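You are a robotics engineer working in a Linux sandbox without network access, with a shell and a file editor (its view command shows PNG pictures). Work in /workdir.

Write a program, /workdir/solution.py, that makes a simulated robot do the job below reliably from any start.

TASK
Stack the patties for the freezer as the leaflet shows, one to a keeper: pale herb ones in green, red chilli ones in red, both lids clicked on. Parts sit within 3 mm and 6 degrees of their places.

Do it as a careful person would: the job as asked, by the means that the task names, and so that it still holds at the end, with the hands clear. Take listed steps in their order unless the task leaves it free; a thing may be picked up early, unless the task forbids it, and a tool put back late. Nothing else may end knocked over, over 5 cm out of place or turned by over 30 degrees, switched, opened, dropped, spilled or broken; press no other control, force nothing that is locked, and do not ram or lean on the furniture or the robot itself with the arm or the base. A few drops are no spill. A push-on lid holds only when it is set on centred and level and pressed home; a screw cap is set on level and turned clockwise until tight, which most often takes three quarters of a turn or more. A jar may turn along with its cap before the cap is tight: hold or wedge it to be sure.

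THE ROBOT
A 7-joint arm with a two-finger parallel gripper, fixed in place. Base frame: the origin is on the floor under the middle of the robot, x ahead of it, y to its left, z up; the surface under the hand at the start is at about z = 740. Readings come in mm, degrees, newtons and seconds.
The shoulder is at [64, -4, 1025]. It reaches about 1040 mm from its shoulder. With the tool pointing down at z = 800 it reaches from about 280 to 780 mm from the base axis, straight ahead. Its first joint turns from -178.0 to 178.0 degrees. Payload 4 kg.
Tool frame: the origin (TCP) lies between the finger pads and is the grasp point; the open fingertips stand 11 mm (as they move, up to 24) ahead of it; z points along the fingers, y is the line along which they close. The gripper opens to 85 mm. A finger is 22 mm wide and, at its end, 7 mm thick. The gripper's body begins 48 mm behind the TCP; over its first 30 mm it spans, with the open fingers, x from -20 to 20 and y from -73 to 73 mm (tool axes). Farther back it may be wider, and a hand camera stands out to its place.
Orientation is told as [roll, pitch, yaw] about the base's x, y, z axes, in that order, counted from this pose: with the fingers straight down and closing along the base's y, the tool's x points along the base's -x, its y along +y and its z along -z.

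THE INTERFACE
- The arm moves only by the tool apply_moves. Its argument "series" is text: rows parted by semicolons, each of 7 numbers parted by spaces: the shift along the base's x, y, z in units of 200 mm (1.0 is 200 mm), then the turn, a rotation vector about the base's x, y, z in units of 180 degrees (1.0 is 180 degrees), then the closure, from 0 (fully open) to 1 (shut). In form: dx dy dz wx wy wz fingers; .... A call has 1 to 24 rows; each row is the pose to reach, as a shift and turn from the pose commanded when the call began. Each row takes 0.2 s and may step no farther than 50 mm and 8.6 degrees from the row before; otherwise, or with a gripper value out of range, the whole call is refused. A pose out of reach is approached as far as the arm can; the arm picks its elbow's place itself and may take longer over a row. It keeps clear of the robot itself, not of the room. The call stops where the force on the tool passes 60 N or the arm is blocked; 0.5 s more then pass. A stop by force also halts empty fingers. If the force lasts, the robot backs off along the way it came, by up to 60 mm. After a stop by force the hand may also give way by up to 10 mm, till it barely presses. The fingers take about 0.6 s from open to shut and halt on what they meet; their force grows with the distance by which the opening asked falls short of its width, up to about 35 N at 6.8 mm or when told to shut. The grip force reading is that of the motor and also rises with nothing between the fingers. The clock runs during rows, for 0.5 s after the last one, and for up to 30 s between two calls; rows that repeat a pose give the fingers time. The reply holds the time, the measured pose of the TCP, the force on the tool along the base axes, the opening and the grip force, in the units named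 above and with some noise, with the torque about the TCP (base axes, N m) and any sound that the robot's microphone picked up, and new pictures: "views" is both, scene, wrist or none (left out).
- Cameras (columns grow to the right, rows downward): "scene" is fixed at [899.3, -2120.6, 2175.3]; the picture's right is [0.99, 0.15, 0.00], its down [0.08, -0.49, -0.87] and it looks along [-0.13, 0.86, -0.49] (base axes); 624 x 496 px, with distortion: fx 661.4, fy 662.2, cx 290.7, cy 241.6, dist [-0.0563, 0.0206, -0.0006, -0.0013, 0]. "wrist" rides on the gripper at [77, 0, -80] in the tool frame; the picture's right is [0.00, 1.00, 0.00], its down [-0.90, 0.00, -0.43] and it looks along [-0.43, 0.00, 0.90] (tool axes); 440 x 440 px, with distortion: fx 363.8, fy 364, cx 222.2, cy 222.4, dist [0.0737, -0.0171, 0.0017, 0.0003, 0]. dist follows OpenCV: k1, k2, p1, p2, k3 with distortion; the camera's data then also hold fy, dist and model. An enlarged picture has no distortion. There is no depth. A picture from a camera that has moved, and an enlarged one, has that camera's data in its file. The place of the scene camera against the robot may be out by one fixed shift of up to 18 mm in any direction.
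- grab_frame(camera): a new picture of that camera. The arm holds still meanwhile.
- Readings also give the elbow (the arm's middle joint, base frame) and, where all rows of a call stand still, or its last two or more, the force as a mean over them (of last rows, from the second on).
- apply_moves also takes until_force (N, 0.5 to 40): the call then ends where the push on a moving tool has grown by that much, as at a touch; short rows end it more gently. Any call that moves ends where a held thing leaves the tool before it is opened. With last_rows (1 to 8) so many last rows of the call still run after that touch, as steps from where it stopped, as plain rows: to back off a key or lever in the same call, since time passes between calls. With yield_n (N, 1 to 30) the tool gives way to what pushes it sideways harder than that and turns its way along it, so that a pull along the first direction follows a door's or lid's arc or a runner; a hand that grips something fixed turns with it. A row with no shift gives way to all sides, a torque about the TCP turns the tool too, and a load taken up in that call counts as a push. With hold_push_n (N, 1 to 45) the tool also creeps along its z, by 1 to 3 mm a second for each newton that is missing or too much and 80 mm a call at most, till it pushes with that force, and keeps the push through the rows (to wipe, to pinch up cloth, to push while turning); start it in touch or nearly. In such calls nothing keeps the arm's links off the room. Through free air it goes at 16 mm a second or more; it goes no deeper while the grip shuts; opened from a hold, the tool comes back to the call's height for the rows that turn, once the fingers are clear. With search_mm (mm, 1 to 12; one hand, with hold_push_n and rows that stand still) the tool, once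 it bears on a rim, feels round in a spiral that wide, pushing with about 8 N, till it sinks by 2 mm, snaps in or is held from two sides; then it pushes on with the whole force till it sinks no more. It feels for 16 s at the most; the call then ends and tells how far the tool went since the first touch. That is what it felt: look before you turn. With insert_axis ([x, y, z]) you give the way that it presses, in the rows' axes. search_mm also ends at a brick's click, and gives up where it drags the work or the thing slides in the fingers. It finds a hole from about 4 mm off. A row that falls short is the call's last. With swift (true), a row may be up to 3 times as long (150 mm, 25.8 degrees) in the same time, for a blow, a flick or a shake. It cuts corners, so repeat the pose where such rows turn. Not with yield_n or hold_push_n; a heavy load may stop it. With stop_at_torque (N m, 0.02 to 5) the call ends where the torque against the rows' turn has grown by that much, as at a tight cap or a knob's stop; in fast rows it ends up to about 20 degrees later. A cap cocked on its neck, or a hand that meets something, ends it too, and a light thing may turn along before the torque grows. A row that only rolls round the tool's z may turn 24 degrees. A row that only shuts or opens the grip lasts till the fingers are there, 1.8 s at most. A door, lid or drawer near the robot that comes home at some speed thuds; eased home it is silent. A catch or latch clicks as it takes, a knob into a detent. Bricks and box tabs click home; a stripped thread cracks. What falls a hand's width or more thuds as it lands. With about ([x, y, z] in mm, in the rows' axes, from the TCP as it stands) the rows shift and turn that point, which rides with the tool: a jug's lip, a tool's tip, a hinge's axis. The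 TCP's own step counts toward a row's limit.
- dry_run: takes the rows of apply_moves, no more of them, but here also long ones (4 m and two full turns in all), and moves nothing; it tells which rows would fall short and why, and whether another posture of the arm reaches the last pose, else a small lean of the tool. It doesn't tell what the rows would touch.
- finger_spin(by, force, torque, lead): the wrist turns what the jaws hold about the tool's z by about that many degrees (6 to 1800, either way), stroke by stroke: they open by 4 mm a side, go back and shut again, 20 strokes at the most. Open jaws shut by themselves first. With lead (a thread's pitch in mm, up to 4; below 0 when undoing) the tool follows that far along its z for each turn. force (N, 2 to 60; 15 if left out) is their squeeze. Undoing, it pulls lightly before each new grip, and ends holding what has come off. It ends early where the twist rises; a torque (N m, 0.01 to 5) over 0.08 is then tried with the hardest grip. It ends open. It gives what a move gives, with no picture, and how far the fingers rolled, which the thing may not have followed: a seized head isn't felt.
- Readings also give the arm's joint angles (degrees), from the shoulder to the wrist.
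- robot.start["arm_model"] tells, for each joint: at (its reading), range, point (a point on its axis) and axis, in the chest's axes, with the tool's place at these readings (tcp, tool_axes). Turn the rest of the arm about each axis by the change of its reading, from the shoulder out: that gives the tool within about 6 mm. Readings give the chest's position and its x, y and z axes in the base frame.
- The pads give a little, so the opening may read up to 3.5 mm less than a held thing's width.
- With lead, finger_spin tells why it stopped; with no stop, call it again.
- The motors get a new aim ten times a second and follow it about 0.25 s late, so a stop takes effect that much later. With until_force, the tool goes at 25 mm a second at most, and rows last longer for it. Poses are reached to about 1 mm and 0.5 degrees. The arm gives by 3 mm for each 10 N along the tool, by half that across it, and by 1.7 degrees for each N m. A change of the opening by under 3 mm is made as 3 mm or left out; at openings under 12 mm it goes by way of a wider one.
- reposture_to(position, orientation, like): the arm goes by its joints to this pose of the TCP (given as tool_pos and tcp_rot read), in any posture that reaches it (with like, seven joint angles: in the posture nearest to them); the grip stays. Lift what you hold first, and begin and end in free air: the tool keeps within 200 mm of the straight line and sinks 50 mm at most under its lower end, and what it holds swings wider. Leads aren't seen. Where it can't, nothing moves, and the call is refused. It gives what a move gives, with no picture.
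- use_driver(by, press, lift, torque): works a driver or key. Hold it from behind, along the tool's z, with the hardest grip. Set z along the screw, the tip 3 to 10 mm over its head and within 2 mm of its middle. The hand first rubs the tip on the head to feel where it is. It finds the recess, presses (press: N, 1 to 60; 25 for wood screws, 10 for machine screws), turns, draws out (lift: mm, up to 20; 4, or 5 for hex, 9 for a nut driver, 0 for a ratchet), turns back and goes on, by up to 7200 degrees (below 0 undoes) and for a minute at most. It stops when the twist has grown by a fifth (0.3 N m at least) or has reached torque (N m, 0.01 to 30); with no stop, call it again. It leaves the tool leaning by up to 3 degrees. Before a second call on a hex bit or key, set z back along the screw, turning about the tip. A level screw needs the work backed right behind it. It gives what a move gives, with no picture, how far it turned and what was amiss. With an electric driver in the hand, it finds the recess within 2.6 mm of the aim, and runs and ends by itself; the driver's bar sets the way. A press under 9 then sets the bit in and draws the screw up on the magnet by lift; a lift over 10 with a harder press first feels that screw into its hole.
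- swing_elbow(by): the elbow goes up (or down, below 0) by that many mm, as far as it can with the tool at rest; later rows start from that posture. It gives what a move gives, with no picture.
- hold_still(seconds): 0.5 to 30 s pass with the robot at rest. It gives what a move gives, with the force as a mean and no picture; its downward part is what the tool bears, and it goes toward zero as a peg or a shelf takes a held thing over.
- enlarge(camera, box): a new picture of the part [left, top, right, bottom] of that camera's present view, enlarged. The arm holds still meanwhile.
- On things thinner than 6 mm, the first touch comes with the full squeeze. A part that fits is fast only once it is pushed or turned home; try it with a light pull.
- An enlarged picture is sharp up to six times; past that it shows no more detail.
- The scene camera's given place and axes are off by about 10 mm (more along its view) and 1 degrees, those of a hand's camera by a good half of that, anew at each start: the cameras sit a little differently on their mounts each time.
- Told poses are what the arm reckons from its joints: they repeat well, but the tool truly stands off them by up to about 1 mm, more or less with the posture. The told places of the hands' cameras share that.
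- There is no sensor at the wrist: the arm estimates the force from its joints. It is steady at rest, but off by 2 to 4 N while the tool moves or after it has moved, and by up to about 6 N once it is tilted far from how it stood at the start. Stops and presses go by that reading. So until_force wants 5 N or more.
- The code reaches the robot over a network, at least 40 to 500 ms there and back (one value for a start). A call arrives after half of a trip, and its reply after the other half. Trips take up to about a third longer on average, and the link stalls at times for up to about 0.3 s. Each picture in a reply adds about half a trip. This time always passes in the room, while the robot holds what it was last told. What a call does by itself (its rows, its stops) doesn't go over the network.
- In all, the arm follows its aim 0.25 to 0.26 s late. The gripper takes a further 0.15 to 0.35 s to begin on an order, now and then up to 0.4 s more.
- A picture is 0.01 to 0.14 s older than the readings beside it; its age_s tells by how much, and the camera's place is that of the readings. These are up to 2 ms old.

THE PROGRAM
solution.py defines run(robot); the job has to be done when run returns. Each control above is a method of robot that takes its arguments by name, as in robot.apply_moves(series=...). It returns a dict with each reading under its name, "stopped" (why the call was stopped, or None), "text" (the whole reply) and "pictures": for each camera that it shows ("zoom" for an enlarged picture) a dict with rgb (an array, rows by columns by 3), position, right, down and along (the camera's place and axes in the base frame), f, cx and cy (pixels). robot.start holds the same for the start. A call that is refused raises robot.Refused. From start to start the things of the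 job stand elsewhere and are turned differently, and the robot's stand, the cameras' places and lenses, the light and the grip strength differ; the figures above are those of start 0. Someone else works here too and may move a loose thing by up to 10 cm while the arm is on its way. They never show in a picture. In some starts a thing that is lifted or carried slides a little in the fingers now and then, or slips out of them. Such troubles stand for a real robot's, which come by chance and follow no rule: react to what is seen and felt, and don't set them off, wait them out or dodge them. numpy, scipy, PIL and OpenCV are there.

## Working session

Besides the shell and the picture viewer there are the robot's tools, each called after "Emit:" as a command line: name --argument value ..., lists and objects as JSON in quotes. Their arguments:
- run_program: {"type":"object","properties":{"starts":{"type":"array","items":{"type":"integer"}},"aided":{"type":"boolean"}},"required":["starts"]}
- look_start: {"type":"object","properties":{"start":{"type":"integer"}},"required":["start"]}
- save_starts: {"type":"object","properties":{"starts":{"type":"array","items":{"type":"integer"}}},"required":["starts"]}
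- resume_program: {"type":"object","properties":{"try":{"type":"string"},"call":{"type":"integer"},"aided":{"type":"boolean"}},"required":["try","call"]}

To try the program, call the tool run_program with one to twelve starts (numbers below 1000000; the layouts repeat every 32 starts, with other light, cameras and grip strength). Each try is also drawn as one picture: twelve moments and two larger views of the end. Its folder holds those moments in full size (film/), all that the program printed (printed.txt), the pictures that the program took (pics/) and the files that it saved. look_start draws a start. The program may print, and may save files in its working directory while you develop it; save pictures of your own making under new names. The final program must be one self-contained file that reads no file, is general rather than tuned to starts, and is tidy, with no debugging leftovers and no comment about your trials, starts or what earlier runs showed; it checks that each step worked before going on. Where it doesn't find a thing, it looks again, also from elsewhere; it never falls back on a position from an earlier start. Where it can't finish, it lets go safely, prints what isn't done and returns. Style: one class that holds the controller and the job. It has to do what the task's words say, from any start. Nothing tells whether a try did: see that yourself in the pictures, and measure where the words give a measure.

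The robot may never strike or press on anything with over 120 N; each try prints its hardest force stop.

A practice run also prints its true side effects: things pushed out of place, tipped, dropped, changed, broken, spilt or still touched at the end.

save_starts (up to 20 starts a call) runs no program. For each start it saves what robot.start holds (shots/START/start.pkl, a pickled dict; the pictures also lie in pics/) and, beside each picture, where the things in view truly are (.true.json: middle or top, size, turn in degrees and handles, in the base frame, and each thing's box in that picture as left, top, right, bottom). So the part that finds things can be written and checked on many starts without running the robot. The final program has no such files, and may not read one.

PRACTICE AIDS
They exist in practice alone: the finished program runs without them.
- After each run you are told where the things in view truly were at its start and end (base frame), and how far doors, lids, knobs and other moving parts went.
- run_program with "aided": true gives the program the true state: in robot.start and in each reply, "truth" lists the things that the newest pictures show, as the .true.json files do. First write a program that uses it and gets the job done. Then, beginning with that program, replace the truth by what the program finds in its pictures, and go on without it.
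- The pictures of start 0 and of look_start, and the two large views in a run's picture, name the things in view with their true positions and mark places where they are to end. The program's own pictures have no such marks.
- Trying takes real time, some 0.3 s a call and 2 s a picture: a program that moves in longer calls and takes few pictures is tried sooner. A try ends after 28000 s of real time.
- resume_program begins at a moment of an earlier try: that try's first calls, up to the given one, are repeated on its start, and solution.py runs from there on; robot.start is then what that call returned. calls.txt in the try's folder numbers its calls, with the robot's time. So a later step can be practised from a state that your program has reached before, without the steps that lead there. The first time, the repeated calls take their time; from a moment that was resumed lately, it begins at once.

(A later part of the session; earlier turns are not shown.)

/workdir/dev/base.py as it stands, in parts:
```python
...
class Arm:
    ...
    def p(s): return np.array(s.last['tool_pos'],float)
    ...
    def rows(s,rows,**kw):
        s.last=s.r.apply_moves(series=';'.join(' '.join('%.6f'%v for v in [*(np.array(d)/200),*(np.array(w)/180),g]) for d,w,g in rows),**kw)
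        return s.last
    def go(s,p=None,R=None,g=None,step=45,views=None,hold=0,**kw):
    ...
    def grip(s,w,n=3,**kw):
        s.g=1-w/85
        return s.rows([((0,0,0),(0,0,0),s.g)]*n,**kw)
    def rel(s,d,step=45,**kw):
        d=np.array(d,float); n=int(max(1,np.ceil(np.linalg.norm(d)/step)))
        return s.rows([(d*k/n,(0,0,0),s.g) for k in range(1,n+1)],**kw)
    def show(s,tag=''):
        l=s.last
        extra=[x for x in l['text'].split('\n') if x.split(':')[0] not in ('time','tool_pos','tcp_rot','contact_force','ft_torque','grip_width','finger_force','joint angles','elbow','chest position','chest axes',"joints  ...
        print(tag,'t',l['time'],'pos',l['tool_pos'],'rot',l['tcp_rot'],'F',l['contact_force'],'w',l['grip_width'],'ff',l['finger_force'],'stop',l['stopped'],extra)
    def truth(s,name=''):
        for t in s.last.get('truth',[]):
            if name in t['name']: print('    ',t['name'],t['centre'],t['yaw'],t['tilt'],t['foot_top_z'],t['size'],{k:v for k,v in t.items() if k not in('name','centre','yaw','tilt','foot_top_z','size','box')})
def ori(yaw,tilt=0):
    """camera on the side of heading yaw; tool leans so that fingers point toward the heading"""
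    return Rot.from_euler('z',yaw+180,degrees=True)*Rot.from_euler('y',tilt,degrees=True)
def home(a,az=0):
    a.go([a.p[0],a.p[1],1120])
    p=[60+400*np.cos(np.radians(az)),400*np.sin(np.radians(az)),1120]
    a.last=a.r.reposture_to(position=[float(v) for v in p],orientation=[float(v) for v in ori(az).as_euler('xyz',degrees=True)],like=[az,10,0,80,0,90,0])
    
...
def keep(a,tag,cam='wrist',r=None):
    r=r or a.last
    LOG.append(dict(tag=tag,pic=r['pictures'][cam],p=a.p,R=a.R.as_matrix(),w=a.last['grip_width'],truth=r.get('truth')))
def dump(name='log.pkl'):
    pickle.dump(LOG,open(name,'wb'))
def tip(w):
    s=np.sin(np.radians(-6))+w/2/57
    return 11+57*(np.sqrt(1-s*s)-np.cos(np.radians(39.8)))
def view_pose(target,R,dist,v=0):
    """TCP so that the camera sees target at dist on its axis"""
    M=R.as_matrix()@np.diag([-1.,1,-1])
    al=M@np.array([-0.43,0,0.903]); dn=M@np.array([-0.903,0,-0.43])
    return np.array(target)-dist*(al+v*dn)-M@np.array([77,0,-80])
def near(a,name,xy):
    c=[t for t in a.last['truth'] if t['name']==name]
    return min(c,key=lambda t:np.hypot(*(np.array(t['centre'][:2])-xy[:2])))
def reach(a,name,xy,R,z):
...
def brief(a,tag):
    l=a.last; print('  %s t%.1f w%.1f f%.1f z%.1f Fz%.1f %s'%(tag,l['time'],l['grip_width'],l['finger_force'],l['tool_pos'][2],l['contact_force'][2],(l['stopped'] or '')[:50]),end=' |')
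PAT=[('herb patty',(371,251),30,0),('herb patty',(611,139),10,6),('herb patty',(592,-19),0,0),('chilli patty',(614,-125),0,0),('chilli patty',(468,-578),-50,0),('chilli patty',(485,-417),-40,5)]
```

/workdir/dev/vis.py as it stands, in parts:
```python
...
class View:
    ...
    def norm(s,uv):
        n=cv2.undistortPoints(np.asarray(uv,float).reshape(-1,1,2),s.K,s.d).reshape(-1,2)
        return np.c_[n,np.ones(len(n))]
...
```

```bash
cd /workdir; cat dev/base.py > solution.py; cat >> solution.py <<'E'
Z=(0,0,0); G=lambda w:1-w/85
def soft(a):
    a.g=G(49.4)
    a.rows([((0,0,0.3),Z,G(48.3))]+[((0,0,0.3+0.1*i),Z,a.g) for i in range(1,5)])
def run(robot):
    a=Arm(robot); home(a)
    ring=np.array([473.7,-121.3]); Rp=ori(-60)
    K=[(384.5,-11.6),(327.3,78.2),(293.7,-20.8)]
    for lv in range(3):
        top=788+30*lv
        R=ori(-60); a.grip(85)
        P=reach(a,'green keeper',K[lv],R,773); a.grip(57); brief(a,'K')
        a.go([*P,900],R); a.go([*ring,900],Rp,views='wrist'); keep(a,'k%d above'%lv)
        a.go([*ring,top-3+10],Rp,views='wrist'); keep(a,'k%d near'%lv)
        a.rel((0,0,-16),step=1,until_force=6); a.show('touch')
        a.grip(75,n=1); a.go([*ring,top+50],Rp,views='wrist'); keep(a,'k%d placed'%lv); 
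        t=near(a,'green keeper',ring); print([ (t['centre'],t['foot_top_z'],t['tilt']) for t in a.last['truth'] if t['name']=='green keeper'])
        a.go([*ring,900],Rp)
        name,xy,yaw,dz=PAT[lv]; a.grip(66); R=ori(yaw-45)
        a.go([*xy,900],R)
        P=reach(a,name,xy,R,769+dz); soft(a); brief(a,'P')
        a.go([*P,900],R,views='wrist'); keep(a,'p%d up'%lv); brief(a,'up'); t=near(a,name,P); print(t['centre'],t['foot_top_z'],t['tilt'])
        a.go([*ring,900],Rp); a.go([*ring,top+21+12],Rp,views='wrist');keep(a,'p%d near'%lv); brief(a,'near'); t=near(a,name,ring); print(t['centre'],t['foot_top_z'],t['tilt'])
        a.go([*ring,top+21+1.5],Rp,views='wrist'); keep(a,'p%d low'%lv); a.show('low')
        a.grip(62,n=2); a.show('rel'); a.go([*ring,top+60],Rp,views='wrist'); keep(a,'p%d in'%lv); t=near(a,name,ring); print(t['centre'],t['foot_top_z'],t['tilt'])
        a.go([*ring,920],Rp)
    R=ori(-60); a.grip(45); a.go([333,-99,920],R)
    P=reach(a,'green lid',(333,-99),R,776); keep(a,'lid',r=a.r.grab_frame(camera='wrist')); a.grip(0,n=1); a.show('lid')
    a.go([*P,920],R,views='wrist'); keep(a,'lid up'); a.truth('green lid')
    a.go([*ring,920],Rp); a.go([*ring,848+30+10],Rp,views='wrist'); keep(a,'lid near')
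    a.rel((0,0,-20),step=1,until_force=6); a.show('touch')
    for k in range(8):
        a.rel((0,0,-4),step=2); a.show('press')
        if a.last['contact_force'][2]>40 or 'click' in a.last['text']: break
    keep(a,'pressed',r=a.r.grab_frame(camera='wrist'))
    a.grip(45,n=1); a.go([*ring,920],Rp,views='wrist'); keep(a,'lid on'); a.truth('green')
    dump()
E
```

```text
(no output)
```

Emit:
run_program --starts '[10]' --aided true

```text
start 10: the program ran to its end; ended at 187 s after 98 calls; force stops 0; side effects: none; picture: runs/016_start10/film.png
truly, at the start (base frame, mm): keeper holder middle [469.0, -177.0, 749.0], turned -88.0 degrees; green keeper middle [385.0, -12.0, 758.0], turned 84.0 degrees; herb patty middle [371.0, 251.0, 749.0], turned 3.0 degrees; green keeper middle [328.0, 78.0, 758.0], turned -57.0 degrees; herb patty middle [611.0, 139.0, 756.0], turned -52.0 degrees; green keeper middle [294.0, -21.0, 758.0], turned 0.0 degrees; herb patty middle [592.0, -19.0, 749.0], turned -72.0 degrees; red keeper middle [331.0, -297.0, 758.0], turned 16.0 degrees; chilli patty middle [614.0, -125.0, 749.0], turned -93.0 degrees; red keeper middle [365.0, -398.0, 758.0], turned 73.0 degrees; chilli patty middle [468.0, -578.0, 749.0], turned 21.0 degrees; chilli patty middle [485.0, -417.0, 754.0], turned -63.0 degrees; green lid middle [333.0, -99.0, 752.0], turned 86.0 degrees; red lid middle [320.0, -186.0, 752.0], turned -64.0 degrees; leaflet middle [814.0, -130.0, 873.0], turned -83.0 degrees; patty plate middle [521.0, -398.0, 747.0], turned 88.0 degrees
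truly, at the end (base frame, mm): keeper holder middle [469.0, -177.0, 749.0], turned -88.0 degrees; green keeper middle [475.0, -122.0, 770.0], turned 86.0 degrees; green keeper middle [476.0, -121.0, 800.0], turned -57.0 degrees; green keeper middle [477.0, -121.0, 830.0], turned 1.0 degrees; red keeper middle [331.0, -297.0, 758.0], turned 16.0 degrees; chilli patty middle [614.0, -125.0, 749.0], turned -93.0 degrees; red keeper middle [365.0, -398.0, 758.0], turned 73.0 degrees; chilli patty middle [468.0, -578.0, 749.0], turned 21.0 degrees; red keeper middle [365.0, -511.0, 758.0], turned -37.0 degrees; chilli patty middle [485.0, -417.0, 754.0], turned -63.0 degrees; green lid middle [477.0, -121.0, 854.0], turned 86.0 degrees; red lid middle [320.0, -186.0, 752.0], turned -64.0 degrees; patty plate middle [521.0, -398.0, 747.0], turned 88.0 degrees; patty plate middle [553.0, 154.0, 747.0], turned 82.0 degrees; leaflet middle [814.0, -130.0, 873.0], turned -83.0 degrees
e tool changed by as much as was asked; the commanded pose now lies on the row's line, as far along as the tool got"]
[([474.0, -122.0, 770.0], [752.0, 788.0], 0), ([474.0, -121.0, 800.0], [782.0, 818.0], 0), ([474.0, -120.0, 830.0], [812.0, 848.0], 0)]
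  P t141.4 w48.8 f4.5 z769.8 Fz-0.7  |  up t143.7 w48.5 f4.4 z899.4 Fz-0.5  |[593.0, -19.0, 879.0] [870.0, 889.0] 0
  near t147.6 w48.8 f4.0 z880.8 Fz-2.6  |[474.0, -120.0, 861.0] [851.0, 871.0] 0
low t 148.9 pos [473.6, -121.6, 870.0] rot [-0.2, -0.3, 120.2] F [-0.3, 1.8, -0.5] w 48.5 ff 4.6 stop None []
rel t 150.9 pos [473.5, -121.8, 870.2] rot [-0.2, -0.3, 120.2] F [-0.4, 1.8, -0.2] w 62.2 ff 0.1 stop None ['mean force: [-0.39, 1.72, -0.34]']
[474.0, -123.0, 800.0] [791.0, 810.0] 0
lid t 163.9 pos [333.1, -99.7, 776.5] rot [0.0, 0.1, 119.7] F [-0.4, 1.6, 0.4] w 21.5 ff 41.8 stop None ['mean force: [-0.41, 1.6, 0.36]']
     green lid [332.0, -98.0, 896.0] 86.0 0 [883.0, 908.0] [60.0, 60.0, 24.0] {}
touch t 172.7 pos [474.0, -122.1, 879.8] rot [0.0, 0.1, 119.7] F [0.8, 1.5, 1.0] w 21.5 ff 41.6 stop stopped in row 13: the force on the tool changed by as much as was asked; the commanded pose now lies on the row's line, as far along as the tool got ["stopped in row 13: the force on the tool changed by as much as was asked; the commanded pose now lies on the row's line, as far along as the tool got"]
press t 174.0 pos [474.5, -122.2, 879.6] rot [0.0, 0.1, 119.7] F [-0.6, 1.8, 8.5] w 21.5 ff 41.9 stop None []
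press t 175.4 pos [474.8, -122.3, 879.5] rot [-0.1, 0.2, 119.7] F [-1.3, 2.3, 16.2] w 21.5 ff 42.1 stop None []
press t 176.8 pos [474.7, -122.2, 878.4] rot [0.0, 0.3, 119.7] F [-3.6, 3.0, 22.3] w 21.5 ff 41.6 stop None ['heard: snap']
press t 178.2 pos [475.0, -122.3, 878.4] rot [-0.1, 0.5, 119.7] F [-4.8, 3.1, 30.0] w 21.5 ff 41.5 stop None []
press t 179.6 pos [475.2, -122.3, 875.9] rot [0.0, 0.5, 119.7] F [-6.0, 0.9, 32.5] w 21.1 ff 41.5 stop None []
press t 181.0 pos [475.5, -122.3, 875.9] rot [-0.1, 0.6, 119.7] F [-6.0, 1.4, 39.2] w 21.1 ff 41.7 stop None []
press t 182.3 pos [475.9, -122.5, 876.1] rot [-0.1, 0.6, 119.7] F [-8.0, 1.7, 47.3] w 21.1 ff 41.9 stop None []
     green keeper [475.0, -122.0, 770.0] 86.0 0 [752.0, 788.0] [60.0, 60.0, 36.0] {}
     green keeper [476.0, -121.0, 800.0] -57.0 0 [782.0, 818.0] [60.0, 60.0, 36.0] {}
     green keeper [477.0, -121.0, 830.0] 1.0 0 [812.0, 848.0] [60.0, 60.0, 36.0] {}
     green lid [477.0, -121.0, 854.0] 86.0 0 [842.0, 866.0] [60.0, 60.0, 24.0] {}
```

```bash
cd /workdir; cut -c1-260 runs/016_start10/printed.txt | head -40; cat dev/sheet.py; python3 - <<'E'
import pickle,cv2,numpy as np
L=pickle.load(open('runs/016_start10/log.pkl','rb'))
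ims=[]
for l in L:
    im=l['pic']['rgb'][:,:,::-1].copy(); cv2.putText(im,l['tag'],(5,20),0,0.7,(0,255,255),2); ims.append(im)
print([l['tag'] for l in L])
sel=[i for i,l in enumerate(L) if l['tag'] in('k0 above','k0 near','k0 placed','p0 up','p0 low','p0 in','k1 near','p2 in','lid','lid up','lid near','lid on')]
ims=[ims[i] for i in sel]
cv2.imwrite('dev/s.png',np.vstack([np.hstack(ims[i:i+4]) for i in range(0,12,4)]))
E
```

```text
  K t18.9 w59.2 f19.7 z773.6 Fz-0.8  |touch t 29.1 pos [473.8, -121.4, 784.5] rot [0.0, -0.2, 120.1] F [0.2, 0.8, 0.6] w 57.0 ff 0.0 stop stopped in row 14: the force on the tool changed by as much as was asked; the commanded pose now lies on the row's line, a
[([467.0, -124.0, 775.0], [747.0, 804.0], 16), ([328.0, 78.0, 758.0], [740.0, 776.0], 0), ([294.0, -21.0, 758.0], [740.0, 776.0], 0)]
  P t45.3 w49.2 f3.0 z769.9 Fz-0.3  |  up t47.1 w49.2 f3.0 z900.3 Fz-1.8  |[372.0, 251.0, 880.0] [870.0, 889.0] 0
  near t53.0 w49.2 f3.0 z821.2 Fz-1.9  |[474.0, -122.0, 801.0] [791.0, 811.0] 0
low t 54.5 pos [474.2, -121.8, 815.0] rot [0.1, -0.2, 120.1] F [-1.6, 2.6, 8.6] w 49.2 ff 3.7 stop None []
rel t 57.2 pos [473.9, -121.8, 815.3] rot [0.4, -0.3, 120.1] F [-0.5, 0.7, -0.6] w 61.4 ff 0.1 stop None ['mean force: [-0.49, 0.69, -0.5]']
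[475.0, -121.0, 773.0] [759.0, 787.0] 8
  K t70.7 w59.9 f20.0 z773.1 Fz-0.7  |touch t 79.8 pos [473.7, -121.5, 815.3] rot [0.1, 0.2, 120.2] F [-1.5, 1.4, 0.4] w 59.9 ff 20.0 stop stopped in row 13: the force on the tool changed by as much as was asked; the commanded pose now lies on the row's line, 
[([474.0, -122.0, 770.0], [752.0, 788.0], 0), ([474.0, -122.0, 800.0], [782.0, 818.0], 0), ([294.0, -21.0, 758.0], [740.0, 776.0], 0)]
  P t95.3 w49.2 f2.9 z775.7 Fz-3.0  |  up t96.8 w49.2 f3.0 z900.2 Fz-1.6  |[610.0, 140.0, 881.0] [870.0, 892.0] 3
  near t100.7 w49.2 f3.2 z850.3 Fz-0.6  |[473.0, -120.0, 831.0] [820.0, 842.0] 3
low t 102.1 pos [473.9, -120.6, 840.2] rot [0.2, -0.1, 120.1] F [0.5, 1.2, -0.7] w 49.2 ff 2.9 stop None []
rel t 104.1 pos [474.1, -121.1, 840.7] rot [0.3, 0.2, 120.1] F [0.5, 1.3, -0.9] w 61.4 ff 0.0 stop None ['mean force: [0.54, 1.28, -0.97]']
[475.0, -120.0, 770.0] [761.0, 780.0] 0
  K t117.5 w59.6 f20.1 z773.8 Fz-1.3  |touch t 126.3 pos [473.9, -121.0, 845.5] rot [-0.1, -0.2, 119.9] F [-0.5, 0.7, 0.3] w 59.6 ff 19.7 stop stopped in row 14: the force on the tool changed by as much as was asked; the commanded pose now lies on the row's li
[([474.0, -122.0, 770.0], [752.0, 788.0], 0), ([474.0, -121.0, 800.0], [782.0, 818.0], 0), ([474.0, -120.0, 830.0], [812.0, 848.0], 0)]
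  P t141.4 w48.8 f4.5 z769.8 Fz-0.7  |  up t143.7 w48.5 f4.4 z899.4 Fz-0.5  |[593.0, -19.0, 879.0] [870.0, 889.0] 0
  near t147.6 w48.8 f4.0 z880.8 Fz-2.6  |[474.0, -120.0, 861.0] [851.0, 871.0] 0
low t 148.9 pos [473.6, -121.6, 870.0] rot [-0.2, -0.3, 120.2] F [-0.3, 1.8, -0.5] w 48.5 ff 4.6 stop None []
rel t 150.9 pos [473.5, -121.8, 870.2] rot [-0.2, -0.3, 120.2] F [-0.4, 1.8, -0.2] w 62.2 ff 0.1 stop None ['mean force: [-0.39, 1.72, -0.34]']
[474.0, -123.0, 800.0] [791.0, 810.0] 0
lid t 163.9 pos [333.1, -99.7, 776.5] rot [0.0, 0.1, 119.7] F [-0.4, 1.6, 0.4] w 21.5 ff 41.8 stop None ['mean force: [-0.41, 1.6, 0.36]']
     green lid [332.0, -98.0, 896.0] 86.0 0 [883.0, 908.0] [60.0, 60.0, 24.0] {}
touch t 172.7 pos [474.0, -122.1, 879.8] rot [0.0, 0.1, 119.7] F [0.8, 1.5, 1.0] w 21.5 ff 41.6 stop stopped in row 13: the force on the tool changed by as much as was asked; the commanded pose now lies on the row's line, as far along as the tool got ["stopped
press t 174.0 pos [474.5, -122.2, 879.6] rot [0.0, 0.1, 119.7] F [-0.6, 1.8, 8.5] w 21.5 ff 41.9 stop None []
press t 175.4 pos [474.8, -122.3, 879.5] rot [-0.1, 0.2, 119.7] F [-1.3, 2.3, 16.2] w 21.5 ff 42.1 stop None []
press t 176.8 pos [474.7, -122.2, 878.4] rot [0.0, 0.3, 119.7] F [-3.6, 3.0, 22.3] w 21.5 ff 41.6 stop None ['heard: snap']
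press t 178.2 pos [475.0, -122.3, 878.4] rot [-0.1, 0.5, 119.7] F [-4.8, 3.1, 30.0] w 21.5 ff 41.5 stop None []
press t 179.6 pos [475.2, -122.3, 875.9] rot [0.0, 0.5, 119.7] F [-6.0, 0.9, 32.5] w 21.1 ff 41.5 stop None []
press t 181.0 pos [475.5, -122.3, 875.9] rot [-0.1, 0.6, 119.7] F [-6.0, 1.4, 39.2] w 21.1 ff 41.7 stop None []
press t 182.3 pos [475.9, -122.5, 876.1] rot [-0.1, 0.6, 119.7] F [-8.0, 1.7, 47.3] w 21.1 ff 41.9 stop None []
     green keeper [475.0, -122.0, 770.0] 86.0 0 [752.0, 788.0] [60.0, 60.0, 36.0] {}
     green keeper [476.0, -121.0, 800.0] -57.0 0 [782.0, 818.0] [60.0, 60.0, 36.0] {}
     green keeper [477.0, -121.0, 830.0] 1.0 0 [812.0, 848.0] [60.0, 60.0, 36.0] {}
     green lid [477.0, -121.0, 854.0] 86.0 0 [842.0, 866.0] [60.0, 60.0, 24.0] {}
import cv2, numpy as np, sys
def sheet(files, out, cols, size=None):
    ims=[cv2.imread(f) for f in files]
    if size is None: size=(ims[0].shape[1],ims[0].shape[0])
    ims=[cv2.resize(i,size,interpolation=cv2.INTER_AREA if i.shape[1]>size[0] else cv2.INTER_CUBIC) for i in ims]
    for i,f in zip(ims,files): cv2.putText(i,f[-34:],(2,12),0,0.4,(0,255,255),1)
    while len(ims)%cols: ims.append(np.zeros_like(ims[0]))
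    cv2.imwrite(out,np.vstack([np.hstack(ims[i:i+cols]) for i in range(0,len(ims),cols)]))
if __name__=='__main__':
    sheet(sys.argv[3:],sys.argv[1],int(sys.argv[2]))
['k0 above', 'k0 near', 'k0 placed', 'p0 up', 'p0 near', 'p0 low', 'p0 in', 'k1 above', 'k1 near', 'k1 placed', 'p1 up', 'p1 near', 'p1 low', 'p1 in', 'k2 above', 'k2 near', 'k2 placed', 'p2 up', 'p2 near', 'p2 low', 'p2 in', 'lid', 'lid up', 'lid near', 'pressed', 'lid on']
```

View /workdir/dev/s.png

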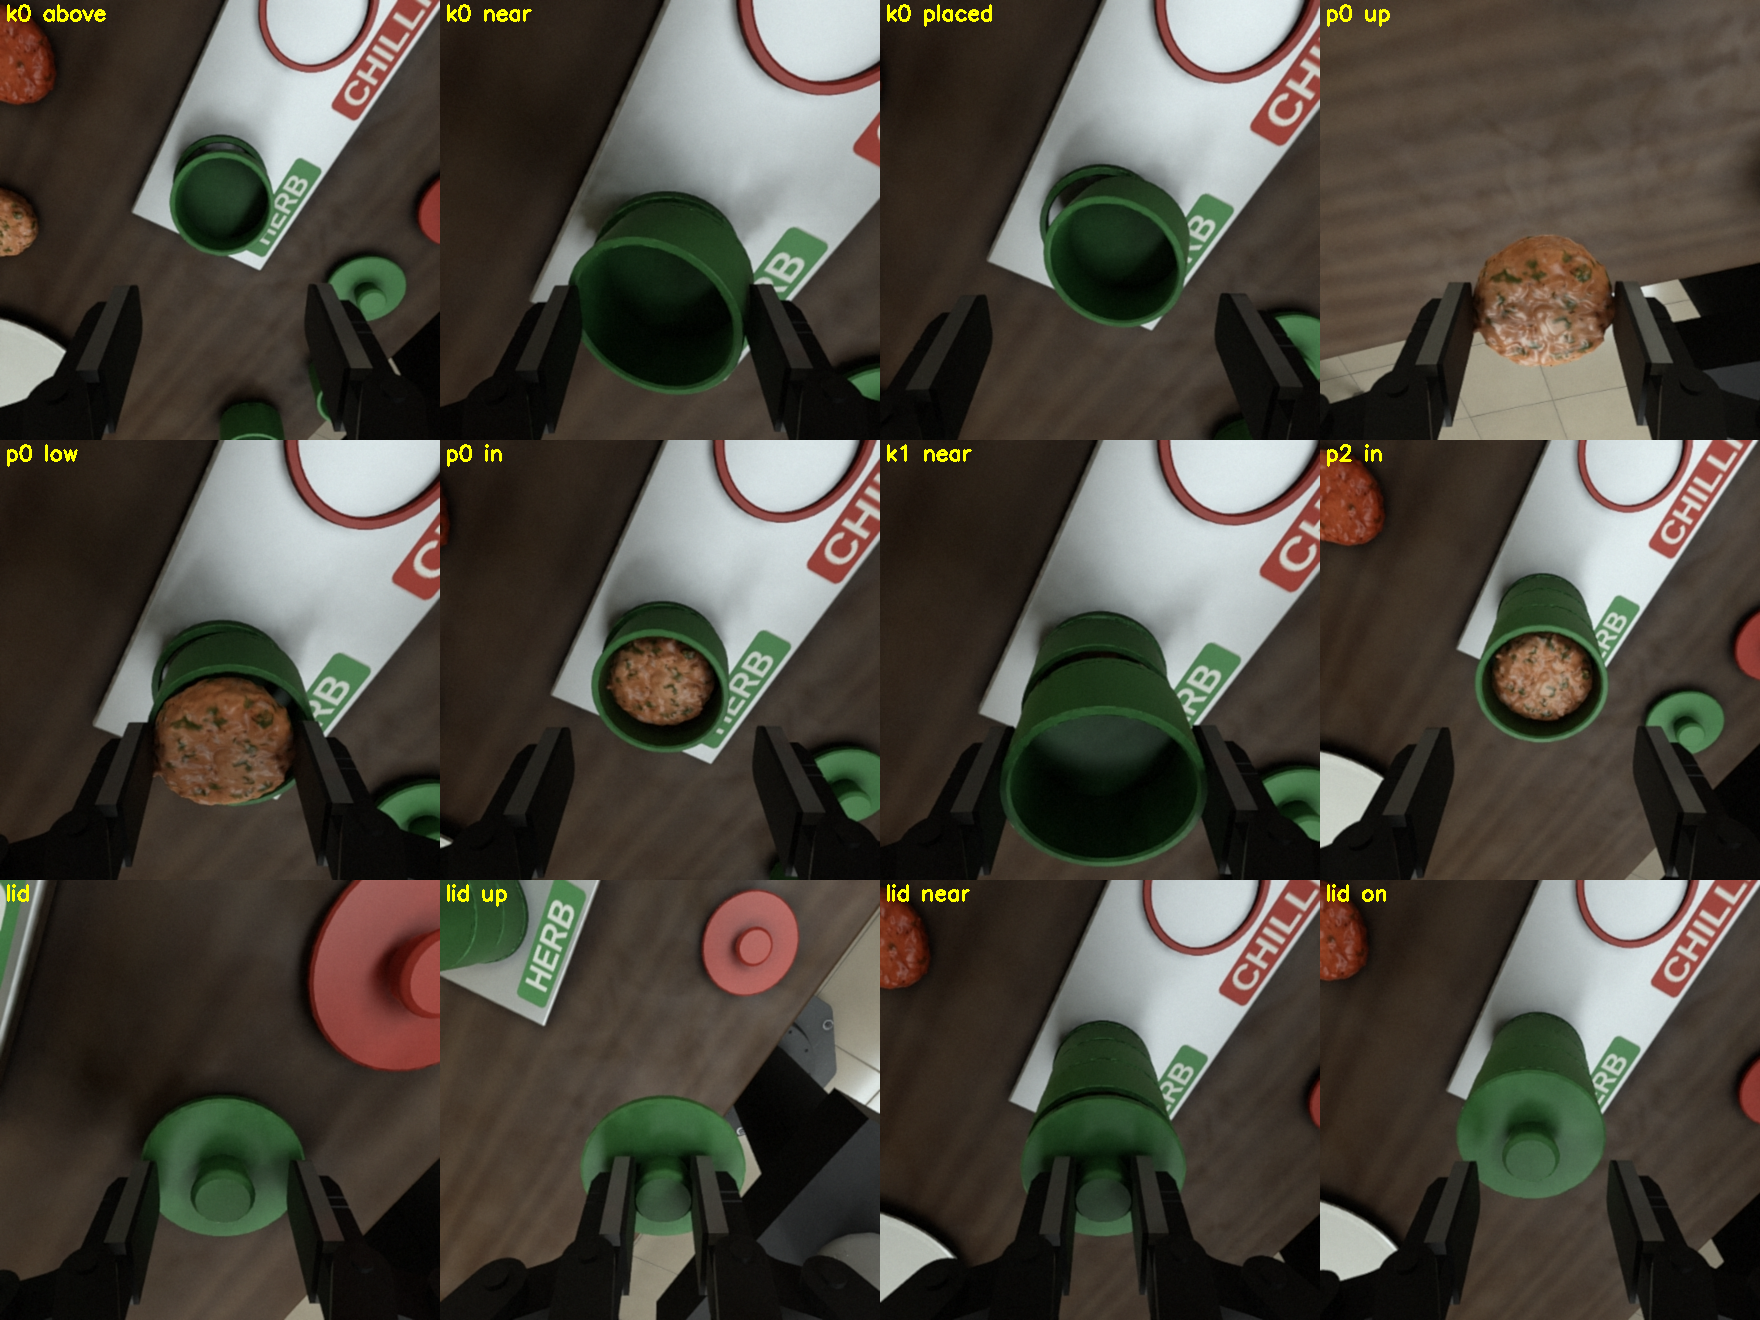

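```bash
cd /workdir; python3 - <<'E'
import pickle,numpy as np
for s in range(16):
    d=pickle.load(open(f'shots/{s}/start.pkl','rb'))
    print(s,d['tool_pos'],d['tcp_rot'],[round(x) for x in d['joint angles']],end=' | ')
    if s%2: print()
print([ (j['range']) for j in d['arm_model']['joints']] if 'joints' in d['arm_model'] else d['arm_model'])
print(d.keys())
E
cat > dev/collect.py <<'E'
Z=(0,0,0); G=lambda w:1-w/85
def az(p): return np.degrees(np.arctan2(p[1],p[0]-60))
def rad(p): return np.hypot(p[0]-60,p[1])
def pol(r,a,z): return np.array([60+r*np.cos(np.radians(a)),r*np.sin(np.radians(a)),z])
def need(p,z):
    for t in range(0,50,2):
        if np.hypot(rad(p)-310*np.sin(np.radians(t)),z+310*np.cos(np.radians(t))-1025)<705: return t
    return 50
W=[]
def merge(a):
    for t in a.last.get('truth',[]):
        c=[w for w in W if w['name']==t['name'] and np.linalg.norm(np.array(w['centre'])-t['centre'])<20]
        if not c: W.append(dict(t))
def soft(a):
    a.g=G(49.4)
    a.rows([((0,0,0.3),Z,G(48.3))]+[((0,0,0.3+0.1*i),Z,a.g) for i in range(1,5)])
class Lost(Exception): pass
def mv(a,p,R=None,**k):
    a.go(p,R,**k)
    if a.last['stopped']:
        print('STOP',a.last['time'],a.last['stopped'][:50],a.p,'heard' in a.last['text'])
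        if 'left' in a.last['stopped']: raise Lost()
def item(a,name,lv,ring,t):
    kind=name.split()[1]; c=np.array(t['centre'],float); top=t['foot_top_z'][1]
    tl=max(need(c,top+60),need(ring,900)); R=ori(az(c),tl)
    a.grip({'keeper':80,'patty':68,'lid':50}[kind],n=1)
    mv(a,[*a.p[:2],930]); mv(a,[*c[:2],930],R)
    for k in range(6):
        mv(a,[*c[:2],top+70],R,views='wrist'); keep(a,'far '+name)
        t=near(a,name,c); n=np.array(t['centre'],float); top=t['foot_top_z'][1]
        mv(a,[*n[:2],top+36],R,views='wrist'); keep(a,'near '+name)
        t=near(a,name,n); c=np.array(t['centre'],float)
        if np.hypot(*(n-c)[:2])<1.5: break
        print('moved',name,n,c)
    w={'keeper':60,'patty':50,'lid':21}[kind]; depth={'keeper':20,'patty':10,'lid':12}[kind]-(3*np.sin(np.radians(tl)) if kind!='keeper' else 0)
    ax=R.apply([0,0,-1]); P=np.array([*c[:2],top-depth])-ax*(tip(w)-(0 if kind=='patty' else 0)); 
    if kind=='keeper': P=np.array([*c[:2],top-12])-ax*(tip(w)-10)
    off=P-np.array([*c[:2],top])
    mv(a,[*P[:2],a.p[2]],R); mv(a,P,R,views='wrist'); keep(a,'at '+name)
    if kind=='patty': soft(a)
    else: a.grip(w-4 if kind=='keeper' else 0,n=1)
    s='%s tilt %d t%.0f w%.1f f%.1f'%(name,tl,a.last['time'],a.last['grip_width'],a.last['finger_force'])
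    rim=758+30*lv+(0 if kind=='keeper' else 30); h={'keeper':36,'patty':19,'lid':24}[kind]
    zc=max(790,rim+12+(18 if kind=='lid' else 0))+h+off[2]
    try:
        mv(a,[*P[:2],zc],R,views='wrist'); keep(a,'up '+name)
        R2=ori(az(ring),tl); off=(R2*R.inv()).apply(off)
        mv(a,pol(rad(ring)-65,az(ring),zc)+[*off[:2],0],R2,views='wrist'); keep(a,'before '+name)
        t=near(a,name,a.p); rel=np.array(t['centre'])+[0,0,h/2]-a.p
        s+=' shift %s tilt %d'%((rel+off).round(0),t['tilt'])
        off=-rel
        mv(a,[*(ring+off[:2]),zc],R2)
        if kind=='patty':
            mv(a,[*(ring+off[:2]),rim+2+tip(50)*np.cos(np.radians(tl))+11*np.sin(np.radians(tl))],R2,views='wrist'); keep(a,'low '+name)
            a.grip(62,n=1)
        else:
            mv(a,[*(ring+off[:2]),rim+h+off[2]+3],R2,views='wrist'); keep(a,'low '+name)
            a.rel((0,0,-14),step=1,until_force=6); s+=' touch %.1f'%(a.p[2]-off[2]-h-rim)
            if kind=='lid':
                for k in range(5):
                    a.rel((0,0,-6),step=2)
                    if 'snap' in a.last['text'] or a.last['contact_force'][2]>48: break
                s+=' snap %s %.0f'%('snap' in a.last['text'],a.last['contact_force'][2])
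            a.grip(w+16,n=1)
    except Lost:
        s+=' LOST'; a.r.hold_still(seconds=2); a.grip(85,n=1); a.go([*a.p[:2],930],views='wrist'); keep(a,'lost '+name); t=near(a,name,a.p)
        print(s,t['centre'],t['foot_top_z'],t['tilt'],'hand',a.p); 
        return t
    mv(a,[*a.p[:2],rim+100],views='wrist'); keep(a,'done '+name)
    print(s)
def run(robot):
  try:
    a=Arm(robot); home(a)
    for r,tl,A in [(400,25,(0,-45)),(650,30,(-60,-30,0,30,60,90)),(400,25,(90,45))]:
        for x in A:
            a.go(pol(r,x,1120),ori(x,tl),views='wrist'); keep(a,'survey'); merge(a)
    H=[w for w in W if w['name']=='keeper holder'][0]; y=np.radians(H['yaw'])
    ex=np.array([np.cos(y),np.sin(y)]); ey=np.array([-ex[1],ex[0]]); hc=np.array(H['centre'][:2])
    rings={'green':hc-55*ex+6.5*ey,'red':hc+55*ex+6.5*ey}
    print([(w['centre'],w['yaw'],w['size']) for w in W if w['name']=='leaflet'])
    for dy,tl,d in [(0,25,330),(70,10,300),(0,10,220),(-70,10,300)]:
        R=ori(az(hc)+dy,tl); a.go(view_pose([*hc,758],R,d,-0.12),R,views='wrist'); keep(a,'calib')
    for lv,kind in [(0,'keeper'),(0,'patty'),(1,'keeper'),(1,'patty'),(2,'keeper'),(2,'patty'),(2,'lid')]:
        for col in ('green','red'):
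            name=(col if kind!='patty' else {'green':'herb','red':'chilli'}[col])+' '+kind
            t=[w for w in W if w['name']==name and not w.get('used')][0]; t['used']=1
            for k in range(3):
                t=item(a,name,lv,rings[col],t)
                if t is None: break
                if t['tilt']>10: return
  finally:
    dump()
E
cat dev/base.py dev/collect.py > solution.py
```

```text
0 [410.2, 342.8, 1011.1] [0.1, 0.0, 0.1] [43, 26, -2, 79, 1, 75, 135] | 1 [197.4, 480.8, 982.0] [0.1, 0.1, -0.2] [76, 29, 3, 80, -2, 71, 107] | 
2 [341.7, 308.0, 1080.3] [0.0, 0.0, 0.0] [45, 15, -3, 83, 1, 82, 132] | 3 [452.8, 199.4, 1010.5] [0.0, 0.0, 0.0] [3, 24, -35, 88, 14, 73, 140] | 
4 [356.7, 235.3, 992.9] [0.0, 0.0, 0.0] [23, 14, -19, 102, 5, 65, 137] | 5 [335.5, 314.2, 1042.5] [0.0, 0.1, 0.0] [47, 16, -2, 89, 1, 76, 131] | 
6 [146.3, 393.7, 1059.6] [0.0, 0.0, 0.0] [78, 13, 0, 89, 0, 78, 103] | 7 [538.1, -11.1, 1030.3] [0.0, 0.0, 0.0] [-37, 40, -69, 77, 36, 87, 151] | 
8 [472.6, -3.0, 1081.2] [0.1, -0.1, 0.1] [52, 35, 93, 86, -35, 95, -142] | 9 [73.8, 453.7, 1011.6] [0.0, 0.0, 0.0] [86, 22, -3, 86, 1, 72, 91] | 
10 [523.9, -143.9, 994.9] [0.0, 0.1, 0.0] [10, 30, 44, 83, -21, 75, -144] | 11 [450.5, 304.6, 1059.6] [0.0, 0.1, 0.0] [34, 26, -5, 70, 2, 84, 140] | 
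12 [111.0, 445.9, 1044.7] [-0.1, 0.0, 0.0] [83, 20, 0, 82, 0, 78, 97] | 13 [415.7, 251.2, 1083.6] [0.0, 0.0, 0.0] [27, 18, -12, 79, 4, 84, 142] | 
14 [459.4, -3.9, 1017.4] [0.0, 0.0, -0.1] [126, -43, 86, 97, 43, 87, 137] | 15 [380.5, 262.2, 1068.0] [0.0, 0.0, 0.0] [28, 15, -15, 85, 4, 80, 137] | 
{'at': [28.07, 15.12, -14.7, 85.29, 3.85, 80.02, 137.07], 'range': [[-175.0, 175.0], [-126.0, 126.0], [-175.0, 175.0], [2.0, 145.0], [-175.0, 175.0], [-117.0, 117.0], [-175.0, 175.0]], 'point': [[60.0, 0.0, -128.4], [62.5, -4.7, 0.0], [114.0, 15.5, 203.1], [158.1, 46.0, 406.6], [304.1, 190.6, 371.1], [380.4, 261.8, 352.9], [380.3, 262.1, 185.4]], 'axis': [[0.0, 0.0, 1.0], [-0.4706, 0.8824, 0.0], [-0.2302, -0.1228, -0.9654], [-0.6714, 0.7381, 0.0662], [-0.721, -0.6712, 0.1723], [-0.6814, 0.7319, 0.0002], [-0.0007, -0.0008, 1.0]], 'slides': [False, False, False, False, False, False, False], 'tcp': [380.4, 262.2, 43.4], 'tool_axes': [[-1.0, -0.0003, -0.0007], [-0.0003, 1.0, 0.0008], [0.0007, 0.0008, -1.0]]}
dict_keys(['stopped', 'text', 'time', 'tool_pos', 'tcp_rot', 'contact_force', 'ft_torque', 'grip_width', 'finger_force', 'joint angles', 'elbow', 'chest position', 'chest axes', 'pictures', 'arm_model'])
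```

Emit:
run_program --starts '[0,3]' --aided true

```text
start 0: the program ran to its end; ended at 416 s after 227 calls; force stops 0; side effects: none; picture: runs/017_start0/film.png
truly, at the start (base frame, mm): keeper holder middle [601.0, 324.0, 749.0], turned -133.0 degrees; green keeper middle [338.0, 328.0, 758.0], turned 135.0 degrees; herb patty middle [473.0, 662.0, 749.0], turned 123.0 degrees; green keeper middle [348.0, 218.0, 758.0], turned 43.0 degrees; herb patty middle [264.0, 604.0, 749.0], turned -171.0 degrees; green keeper middle [197.0, 451.0, 758.0], turned -16.0 degrees; herb patty middle [428.0, 351.0, 749.0], turned 115.0 degrees; red keeper middle [553.0, 59.0, 758.0], turned 141.0 degrees; chilli patty middle [902.0, 182.0, 749.0], turned 114.0 degrees; red keeper middle [621.0, -38.0, 758.0], turned 14.0 degrees; chilli patty middle [814.0, -72.0, 749.0], turned -174.0 degrees; red keeper middle [708.0, -108.0, 758.0], turned -156.0 degrees; chilli patty middle [618.0, 180.0, 749.0], turned 158.0 degrees; green lid middle [518.0, 160.0, 752.0], turned 45.0 degrees; red lid middle [448.0, 118.0, 752.0], turned 139.0 degrees; patty plate middle [412.0, 471.0, 747.0], turned 138.0 degrees
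truly, at the end (base frame, mm): keeper holder middle [601.0, 324.0, 749.0], turned -133.0 degrees; green keeper middle [645.0, 359.0, 770.0], turned 118.0 degrees; green keeper middle [645.0, 360.0, 800.0], turned 39.0 degrees; green keeper middle [645.0, 360.0, 830.0], turned -58.0 degrees; red keeper middle [568.0, 279.0, 770.0], turned 163.0 degrees; chilli patty middle [903.0, 181.0, 749.0], turned 114.0 degrees; red keeper middle [569.0, 279.0, 800.0], turned 46.0 degrees; red keeper middle [569.0, 280.0, 830.0], turned -118.0 degrees; green lid middle [645.0, 360.0, 854.0], turned 58.0 degrees; red lid middle [569.0, 280.0, 854.0], turned 150.0 degrees; leaflet middle [781.0, 471.0, 873.0], turned -35.0 degrees; patty plate middle [412.0, 470.0, 747.0], turned 139.0 degrees; patty plate middle [771.0, 120.0, 747.0], turned 135.0 degrees
[([744.0, 519.0, 873.0], -43.0, [420.0, 193.0, 265.0])]
green keeper tilt 2 t62 w59.6 f20.9 shift [ 0. -1. -0.] tilt 0 touch -5.9
red keeper tilt 0 t88 w59.9 f20.1 shift [ 1. -1. -0.] tilt 1 touch -6.8
moved herb patty [475. 664. 750.] [521. 707. 749.]
herb patty tilt 16 t122 w48.1 f0.0 shift [-159.   24.  -61.] tilt 0
chilli patty tilt 32 t151 w50.7 f0.1 shift [107. -67. -60.] tilt 0
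green keeper tilt 2 t173 w59.6 f20.4 shift [ 1. -1.  0.] tilt 1 touch -5.8
red keeper tilt 0 t200 w59.6 f17.0 shift [ 0. -1.  1.] tilt 0 touch -5.7
herb patty tilt 2 t229 w48.5 f4.3 shift [ 0. -1. -0.] tilt 1
chilli patty tilt 12 t255 w48.8 f1.7 shift [ 1. -0.  1.] tilt 1
green keeper tilt 2 t277 w59.9 f21.0 shift [ 0. -0. -0.] tilt 1 touch -5.8
red keeper tilt 0 t304 w58.8 f17.3 shift [ 0. -1.  0.] tilt 1 touch -6.0
herb patty tilt 2 t328 w49.6 f3.8 shift [-2. -2. -3.] tilt 1
chilli patty tilt 0 t349 w48.8 f4.1 shift [-0. -0. -1.] tilt 0
green lid tilt 2 t369 w21.1 f34.9 shift [ 0. -1.  1.] tilt 0 touch -4.5 snap True 21
red lid tilt 0 t398 w21.1 f34.9 shift [ 0. -1. -0.] tilt 0 touch -5.2 snap True 17

start 3: the program ran to its end; ended at 396 s after 226 calls; force stops 0; side effects: none; picture: runs/017_start3/film.png
truly, at the start (base frame, mm): keeper holder middle [493.0, -50.0, 749.0], turned -90.0 degrees; green keeper middle [375.0, 11.0, 758.0], turned 151.0 degrees; herb patty middle [342.0, 155.0, 749.0], turned 176.0 degrees; green keeper middle [602.0, 39.0, 758.0], turned 3.0 degrees; herb patty middle [568.0, 379.0, 749.0], turned 85.0 degrees; green keeper middle [342.0, 313.0, 758.0], turned 151.0 degrees; herb patty middle [656.0, 237.0, 749.0], turned -156.0 degrees; red keeper middle [358.0, -189.0, 758.0], turned -126.0 degrees; red keeper middle [329.0, -291.0, 758.0], turned 94.0 degrees; chilli patty middle [597.0, -46.0, 749.0], turned -16.0 degrees; red keeper middle [382.0, -376.0, 758.0], turned 101.0 degrees; green lid middle [328.0, -81.0, 752.0], turned 98.0 degrees; red lid middle [613.0, -165.0, 752.0], turned 172.0 degrees; patty plate middle [530.0, 210.0, 747.0], turned 90.0 degrees
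truly, at the end (base frame, mm): keeper holder middle [493.0, -50.0, 749.0], turned -90.0 degrees; green keeper middle [500.0, 4.0, 770.0], turned 149.0 degrees; herb patty middle [342.0, 155.0, 749.0], turned 176.0 degrees; green keeper middle [501.0, 5.0, 800.0], turned -1.0 degrees; green keeper middle [500.0, 4.0, 830.0], turned 104.0 degrees; red keeper middle [500.0, -106.0, 770.0], turned -109.0 degrees; red keeper middle [499.0, -105.0, 800.0], turned 128.0 degrees; red keeper middle [500.0, -106.0, 830.0], turned 136.0 degrees; green lid middle [500.0, 4.0, 854.0], turned 115.0 degrees; red lid middle [500.0, -106.0, 854.0], turned 175.0 degrees; patty plate middle [530.0, -310.0, 747.0], turned 90.0 degrees; leaflet middle [798.0, -63.0, 873.0], turned -84.0 degrees; patty plate middle [530.0, 210.0, 747.0], turned 90.0 degrees
[([798.0, -63.0, 873.0], -84.0, [420.0, 193.0, 265.0])]
green keeper tilt 0 t61 w59.1 f19.4 shift [1. 1. 0.] tilt 0 touch -6.1
moved red keeper [ 391. -153.  758.] [ 393. -150.  758.]
red keeper tilt 0 t87 w59.6 f19.0 shift [ 0.  0. -1.] tilt 0 touch -6.1
herb patty tilt 0 t112 w49.7 f0.0 shift [-93. 151. -59.] tilt 0
chilli patty tilt 0 t135 w49.2 f1.4 shift [ 2.  0. -1.] tilt 1
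green keeper tilt 0 t156 w60.0 f18.7 shift [0. 1. 0.] tilt 1 touch -5.8
red keeper tilt 0 t182 w59.6 f19.0 shift [0. 0. 0.] tilt 0 touch -5.8
herb patty tilt 0 t209 w49.7 f1.6 shift [ 0.  1. -1.] tilt 1
chilli patty tilt 0 t231 w49.7 f2.7 shift [ 0.  0. -0.] tilt 0
green keeper tilt 0 t253 w59.1 f19.1 shift [0. 0. 1.] tilt 0 touch -5.2
red keeper tilt 0 t278 w59.6 f19.1 shift [0. 0. 0.] tilt 1 touch -5.7
herb patty tilt 0 t303 w49.7 f2.8 shift [-1.  0.  0.] tilt 1
chilli patty tilt 0 t330 w49.2 f2.5 shift [-1.  0. -1.] tilt 1
green lid tilt 0 t351 w21.2 f33.9 shift [0. 1. 0.] tilt 0 touch -4.6 snap True 24
red lid tilt 0 t379 w21.2 f33.9 shift [-0.  0.  1.] tilt 0 touch -4.6 snap True 23
```

```bash
cd /workdir; python3 - <<'E'
import json,numpy as np,pickle,cv2
for s in range(16):
    S={}
    for c in ('scene','wrist'):
        for t in json.load(open(f'shots/{s}/pics/000_{c}.true.json'))['things']: S.setdefault(t['name'].split()[-1],set()).add(tuple(t['size']))
    print(s,S)
L=pickle.load(open('runs/017_start0/log.pkl','rb'))
prev=None
for i,l in enumerate(L):
    for t in l['truth'] or []:
        if t['name']=='leaflet' and (t['centre'],t['yaw'])!=prev: prev=(t['centre'],t['yaw']); print(i,l['tag'],l['p'],prev)
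ims=[]
for l in L[:12]:
    im=l['pic']['rgb'][:,:,::-1].copy(); cv2.putText(im,l['tag'],(5,20),0,0.7,(0,255,255),2); ims.append(im)
cv2.imwrite('dev/s.png',np.vstack([np.hstack(ims[i:i+4]) for i in range(0,12,4)]))
E
```

```text
0 {'holder': {(210.0, 105.0, 18.0)}, 'keeper': {(60.0, 60.0, 36.0)}, 'patty': {(51.0, 51.0, 19.0)}, 'lid': {(60.0, 60.0, 24.0)}, 'plate': {(190.0, 190.0, 14.0)}}
1 {'holder': {(210.0, 105.0, 18.0)}, 'keeper': {(60.0, 60.0, 36.0)}, 'patty': {(51.0, 51.0, 19.0)}, 'lid': {(60.0, 60.0, 24.0)}, 'plate': {(190.0, 190.0, 14.0)}}
2 {'holder': {(210.0, 105.0, 18.0)}, 'keeper': {(60.0, 60.0, 36.0)}, 'patty': {(51.0, 51.0, 19.0)}, 'lid': {(60.0, 60.0, 24.0)}, 'plate': {(190.0, 190.0, 14.0)}}
3 {'holder': {(210.0, 105.0, 18.0)}, 'keeper': {(60.0, 60.0, 36.0)}, 'patty': {(51.0, 51.0, 19.0)}, 'lid': {(60.0, 60.0, 24.0)}, 'plate': {(190.0, 190.0, 14.0)}}
4 {'holder': {(210.0, 105.0, 18.0)}, 'keeper': {(60.0, 60.0, 36.0)}, 'patty': {(51.0, 51.0, 19.0)}, 'lid': {(60.0, 60.0, 24.0)}, 'plate': {(190.0, 190.0, 14.0)}}
5 {'holder': {(210.0, 105.0, 18.0)}, 'keeper': {(60.0, 60.0, 36.0)}, 'patty': {(51.0, 51.0, 19.0)}, 'lid': {(60.0, 60.0, 24.0)}, 'plate': {(190.0, 190.0, 14.0)}}
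6 {'holder': {(210.0, 105.0, 18.0)}, 'keeper': {(60.0, 60.0, 36.0)}, 'patty': {(51.0, 51.0, 19.0)}, 'lid': {(60.0, 60.0, 24.0)}, 'plate': {(190.0, 190.0, 14.0)}}
7 {'holder': {(210.0, 105.0, 18.0)}, 'keeper': {(60.0, 60.0, 36.0)}, 'patty': {(51.0, 51.0, 19.0)}, 'lid': {(60.0, 60.0, 24.0)}, 'plate': {(190.0, 190.0, 14.0)}}
8 {'holder': {(210.0, 105.0, 18.0)}, 'keeper': {(60.0, 60.0, 36.0)}, 'patty': {(51.0, 51.0, 19.0)}, 'lid': {(60.0, 60.0, 24.0)}}
9 {'holder': {(210.0, 105.0, 18.0)}, 'keeper': {(60.0, 60.0, 36.0)}, 'patty': {(51.0, 51.0, 19.0)}, 'lid': {(60.0, 60.0, 24.0)}, 'plate': {(190.0, 190.0, 14.0)}}
10 {'holder': {(210.0, 105.0, 18.0)}, 'keeper': {(60.0, 60.0, 36.0)}, 'patty': {(51.0, 51.0, 19.0)}, 'lid': {(60.0, 60.0, 24.0)}, 'leaflet': {(420.0, 193.0, 265.0)}, 'plate': {(190.0, 190.0, 14.0)}}
11 {'holder': {(210.0, 105.0, 18.0)}, 'keeper': {(60.0, 60.0, 36.0)}, 'patty': {(51.0, 51.0, 19.0)}, 'lid': {(60.0, 60.0, 24.0)}, 'plate': {(190.0, 190.0, 14.0)}}
12 {'holder': {(210.0, 105.0, 18.0)}, 'keeper': {(60.0, 60.0, 36.0)}, 'patty': {(51.0, 51.0, 19.0)}, 'lid': {(60.0, 60.0, 24.0)}, 'plate': {(190.0, 190.0, 14.0)}}
13 {'holder': {(210.0, 105.0, 18.0)}, 'keeper': {(60.0, 60.0, 36.0)}, 'patty': {(51.0, 51.0, 19.0)}, 'lid': {(60.0, 60.0, 24.0)}, 'plate': {(190.0, 190.0, 14.0)}}
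14 {'holder': {(210.0, 105.0, 18.0)}, 'keeper': {(60.0, 60.0, 36.0)}, 'patty': {(51.0, 51.0, 19.0)}, 'lid': {(60.0, 60.0, 24.0)}, 'plate': {(190.0, 190.0, 14.0)}}
15 {'holder': {(210.0, 105.0, 18.0)}, 'keeper': {(60.0, 60.0, 36.0)}, 'patty': {(51.0, 51.0, 19.0)}, 'lid': {(60.0, 60.0, 24.0)}, 'plate': {(190.0, 190.0, 14.0)}}
5 survey [ 623.   324.  1119.9] ([744.0, 519.0, 873.0], -43.0)
34 before herb patty [582.4 323.8 830.5] ([781.0, 471.0, 873.0], -35.0)
```

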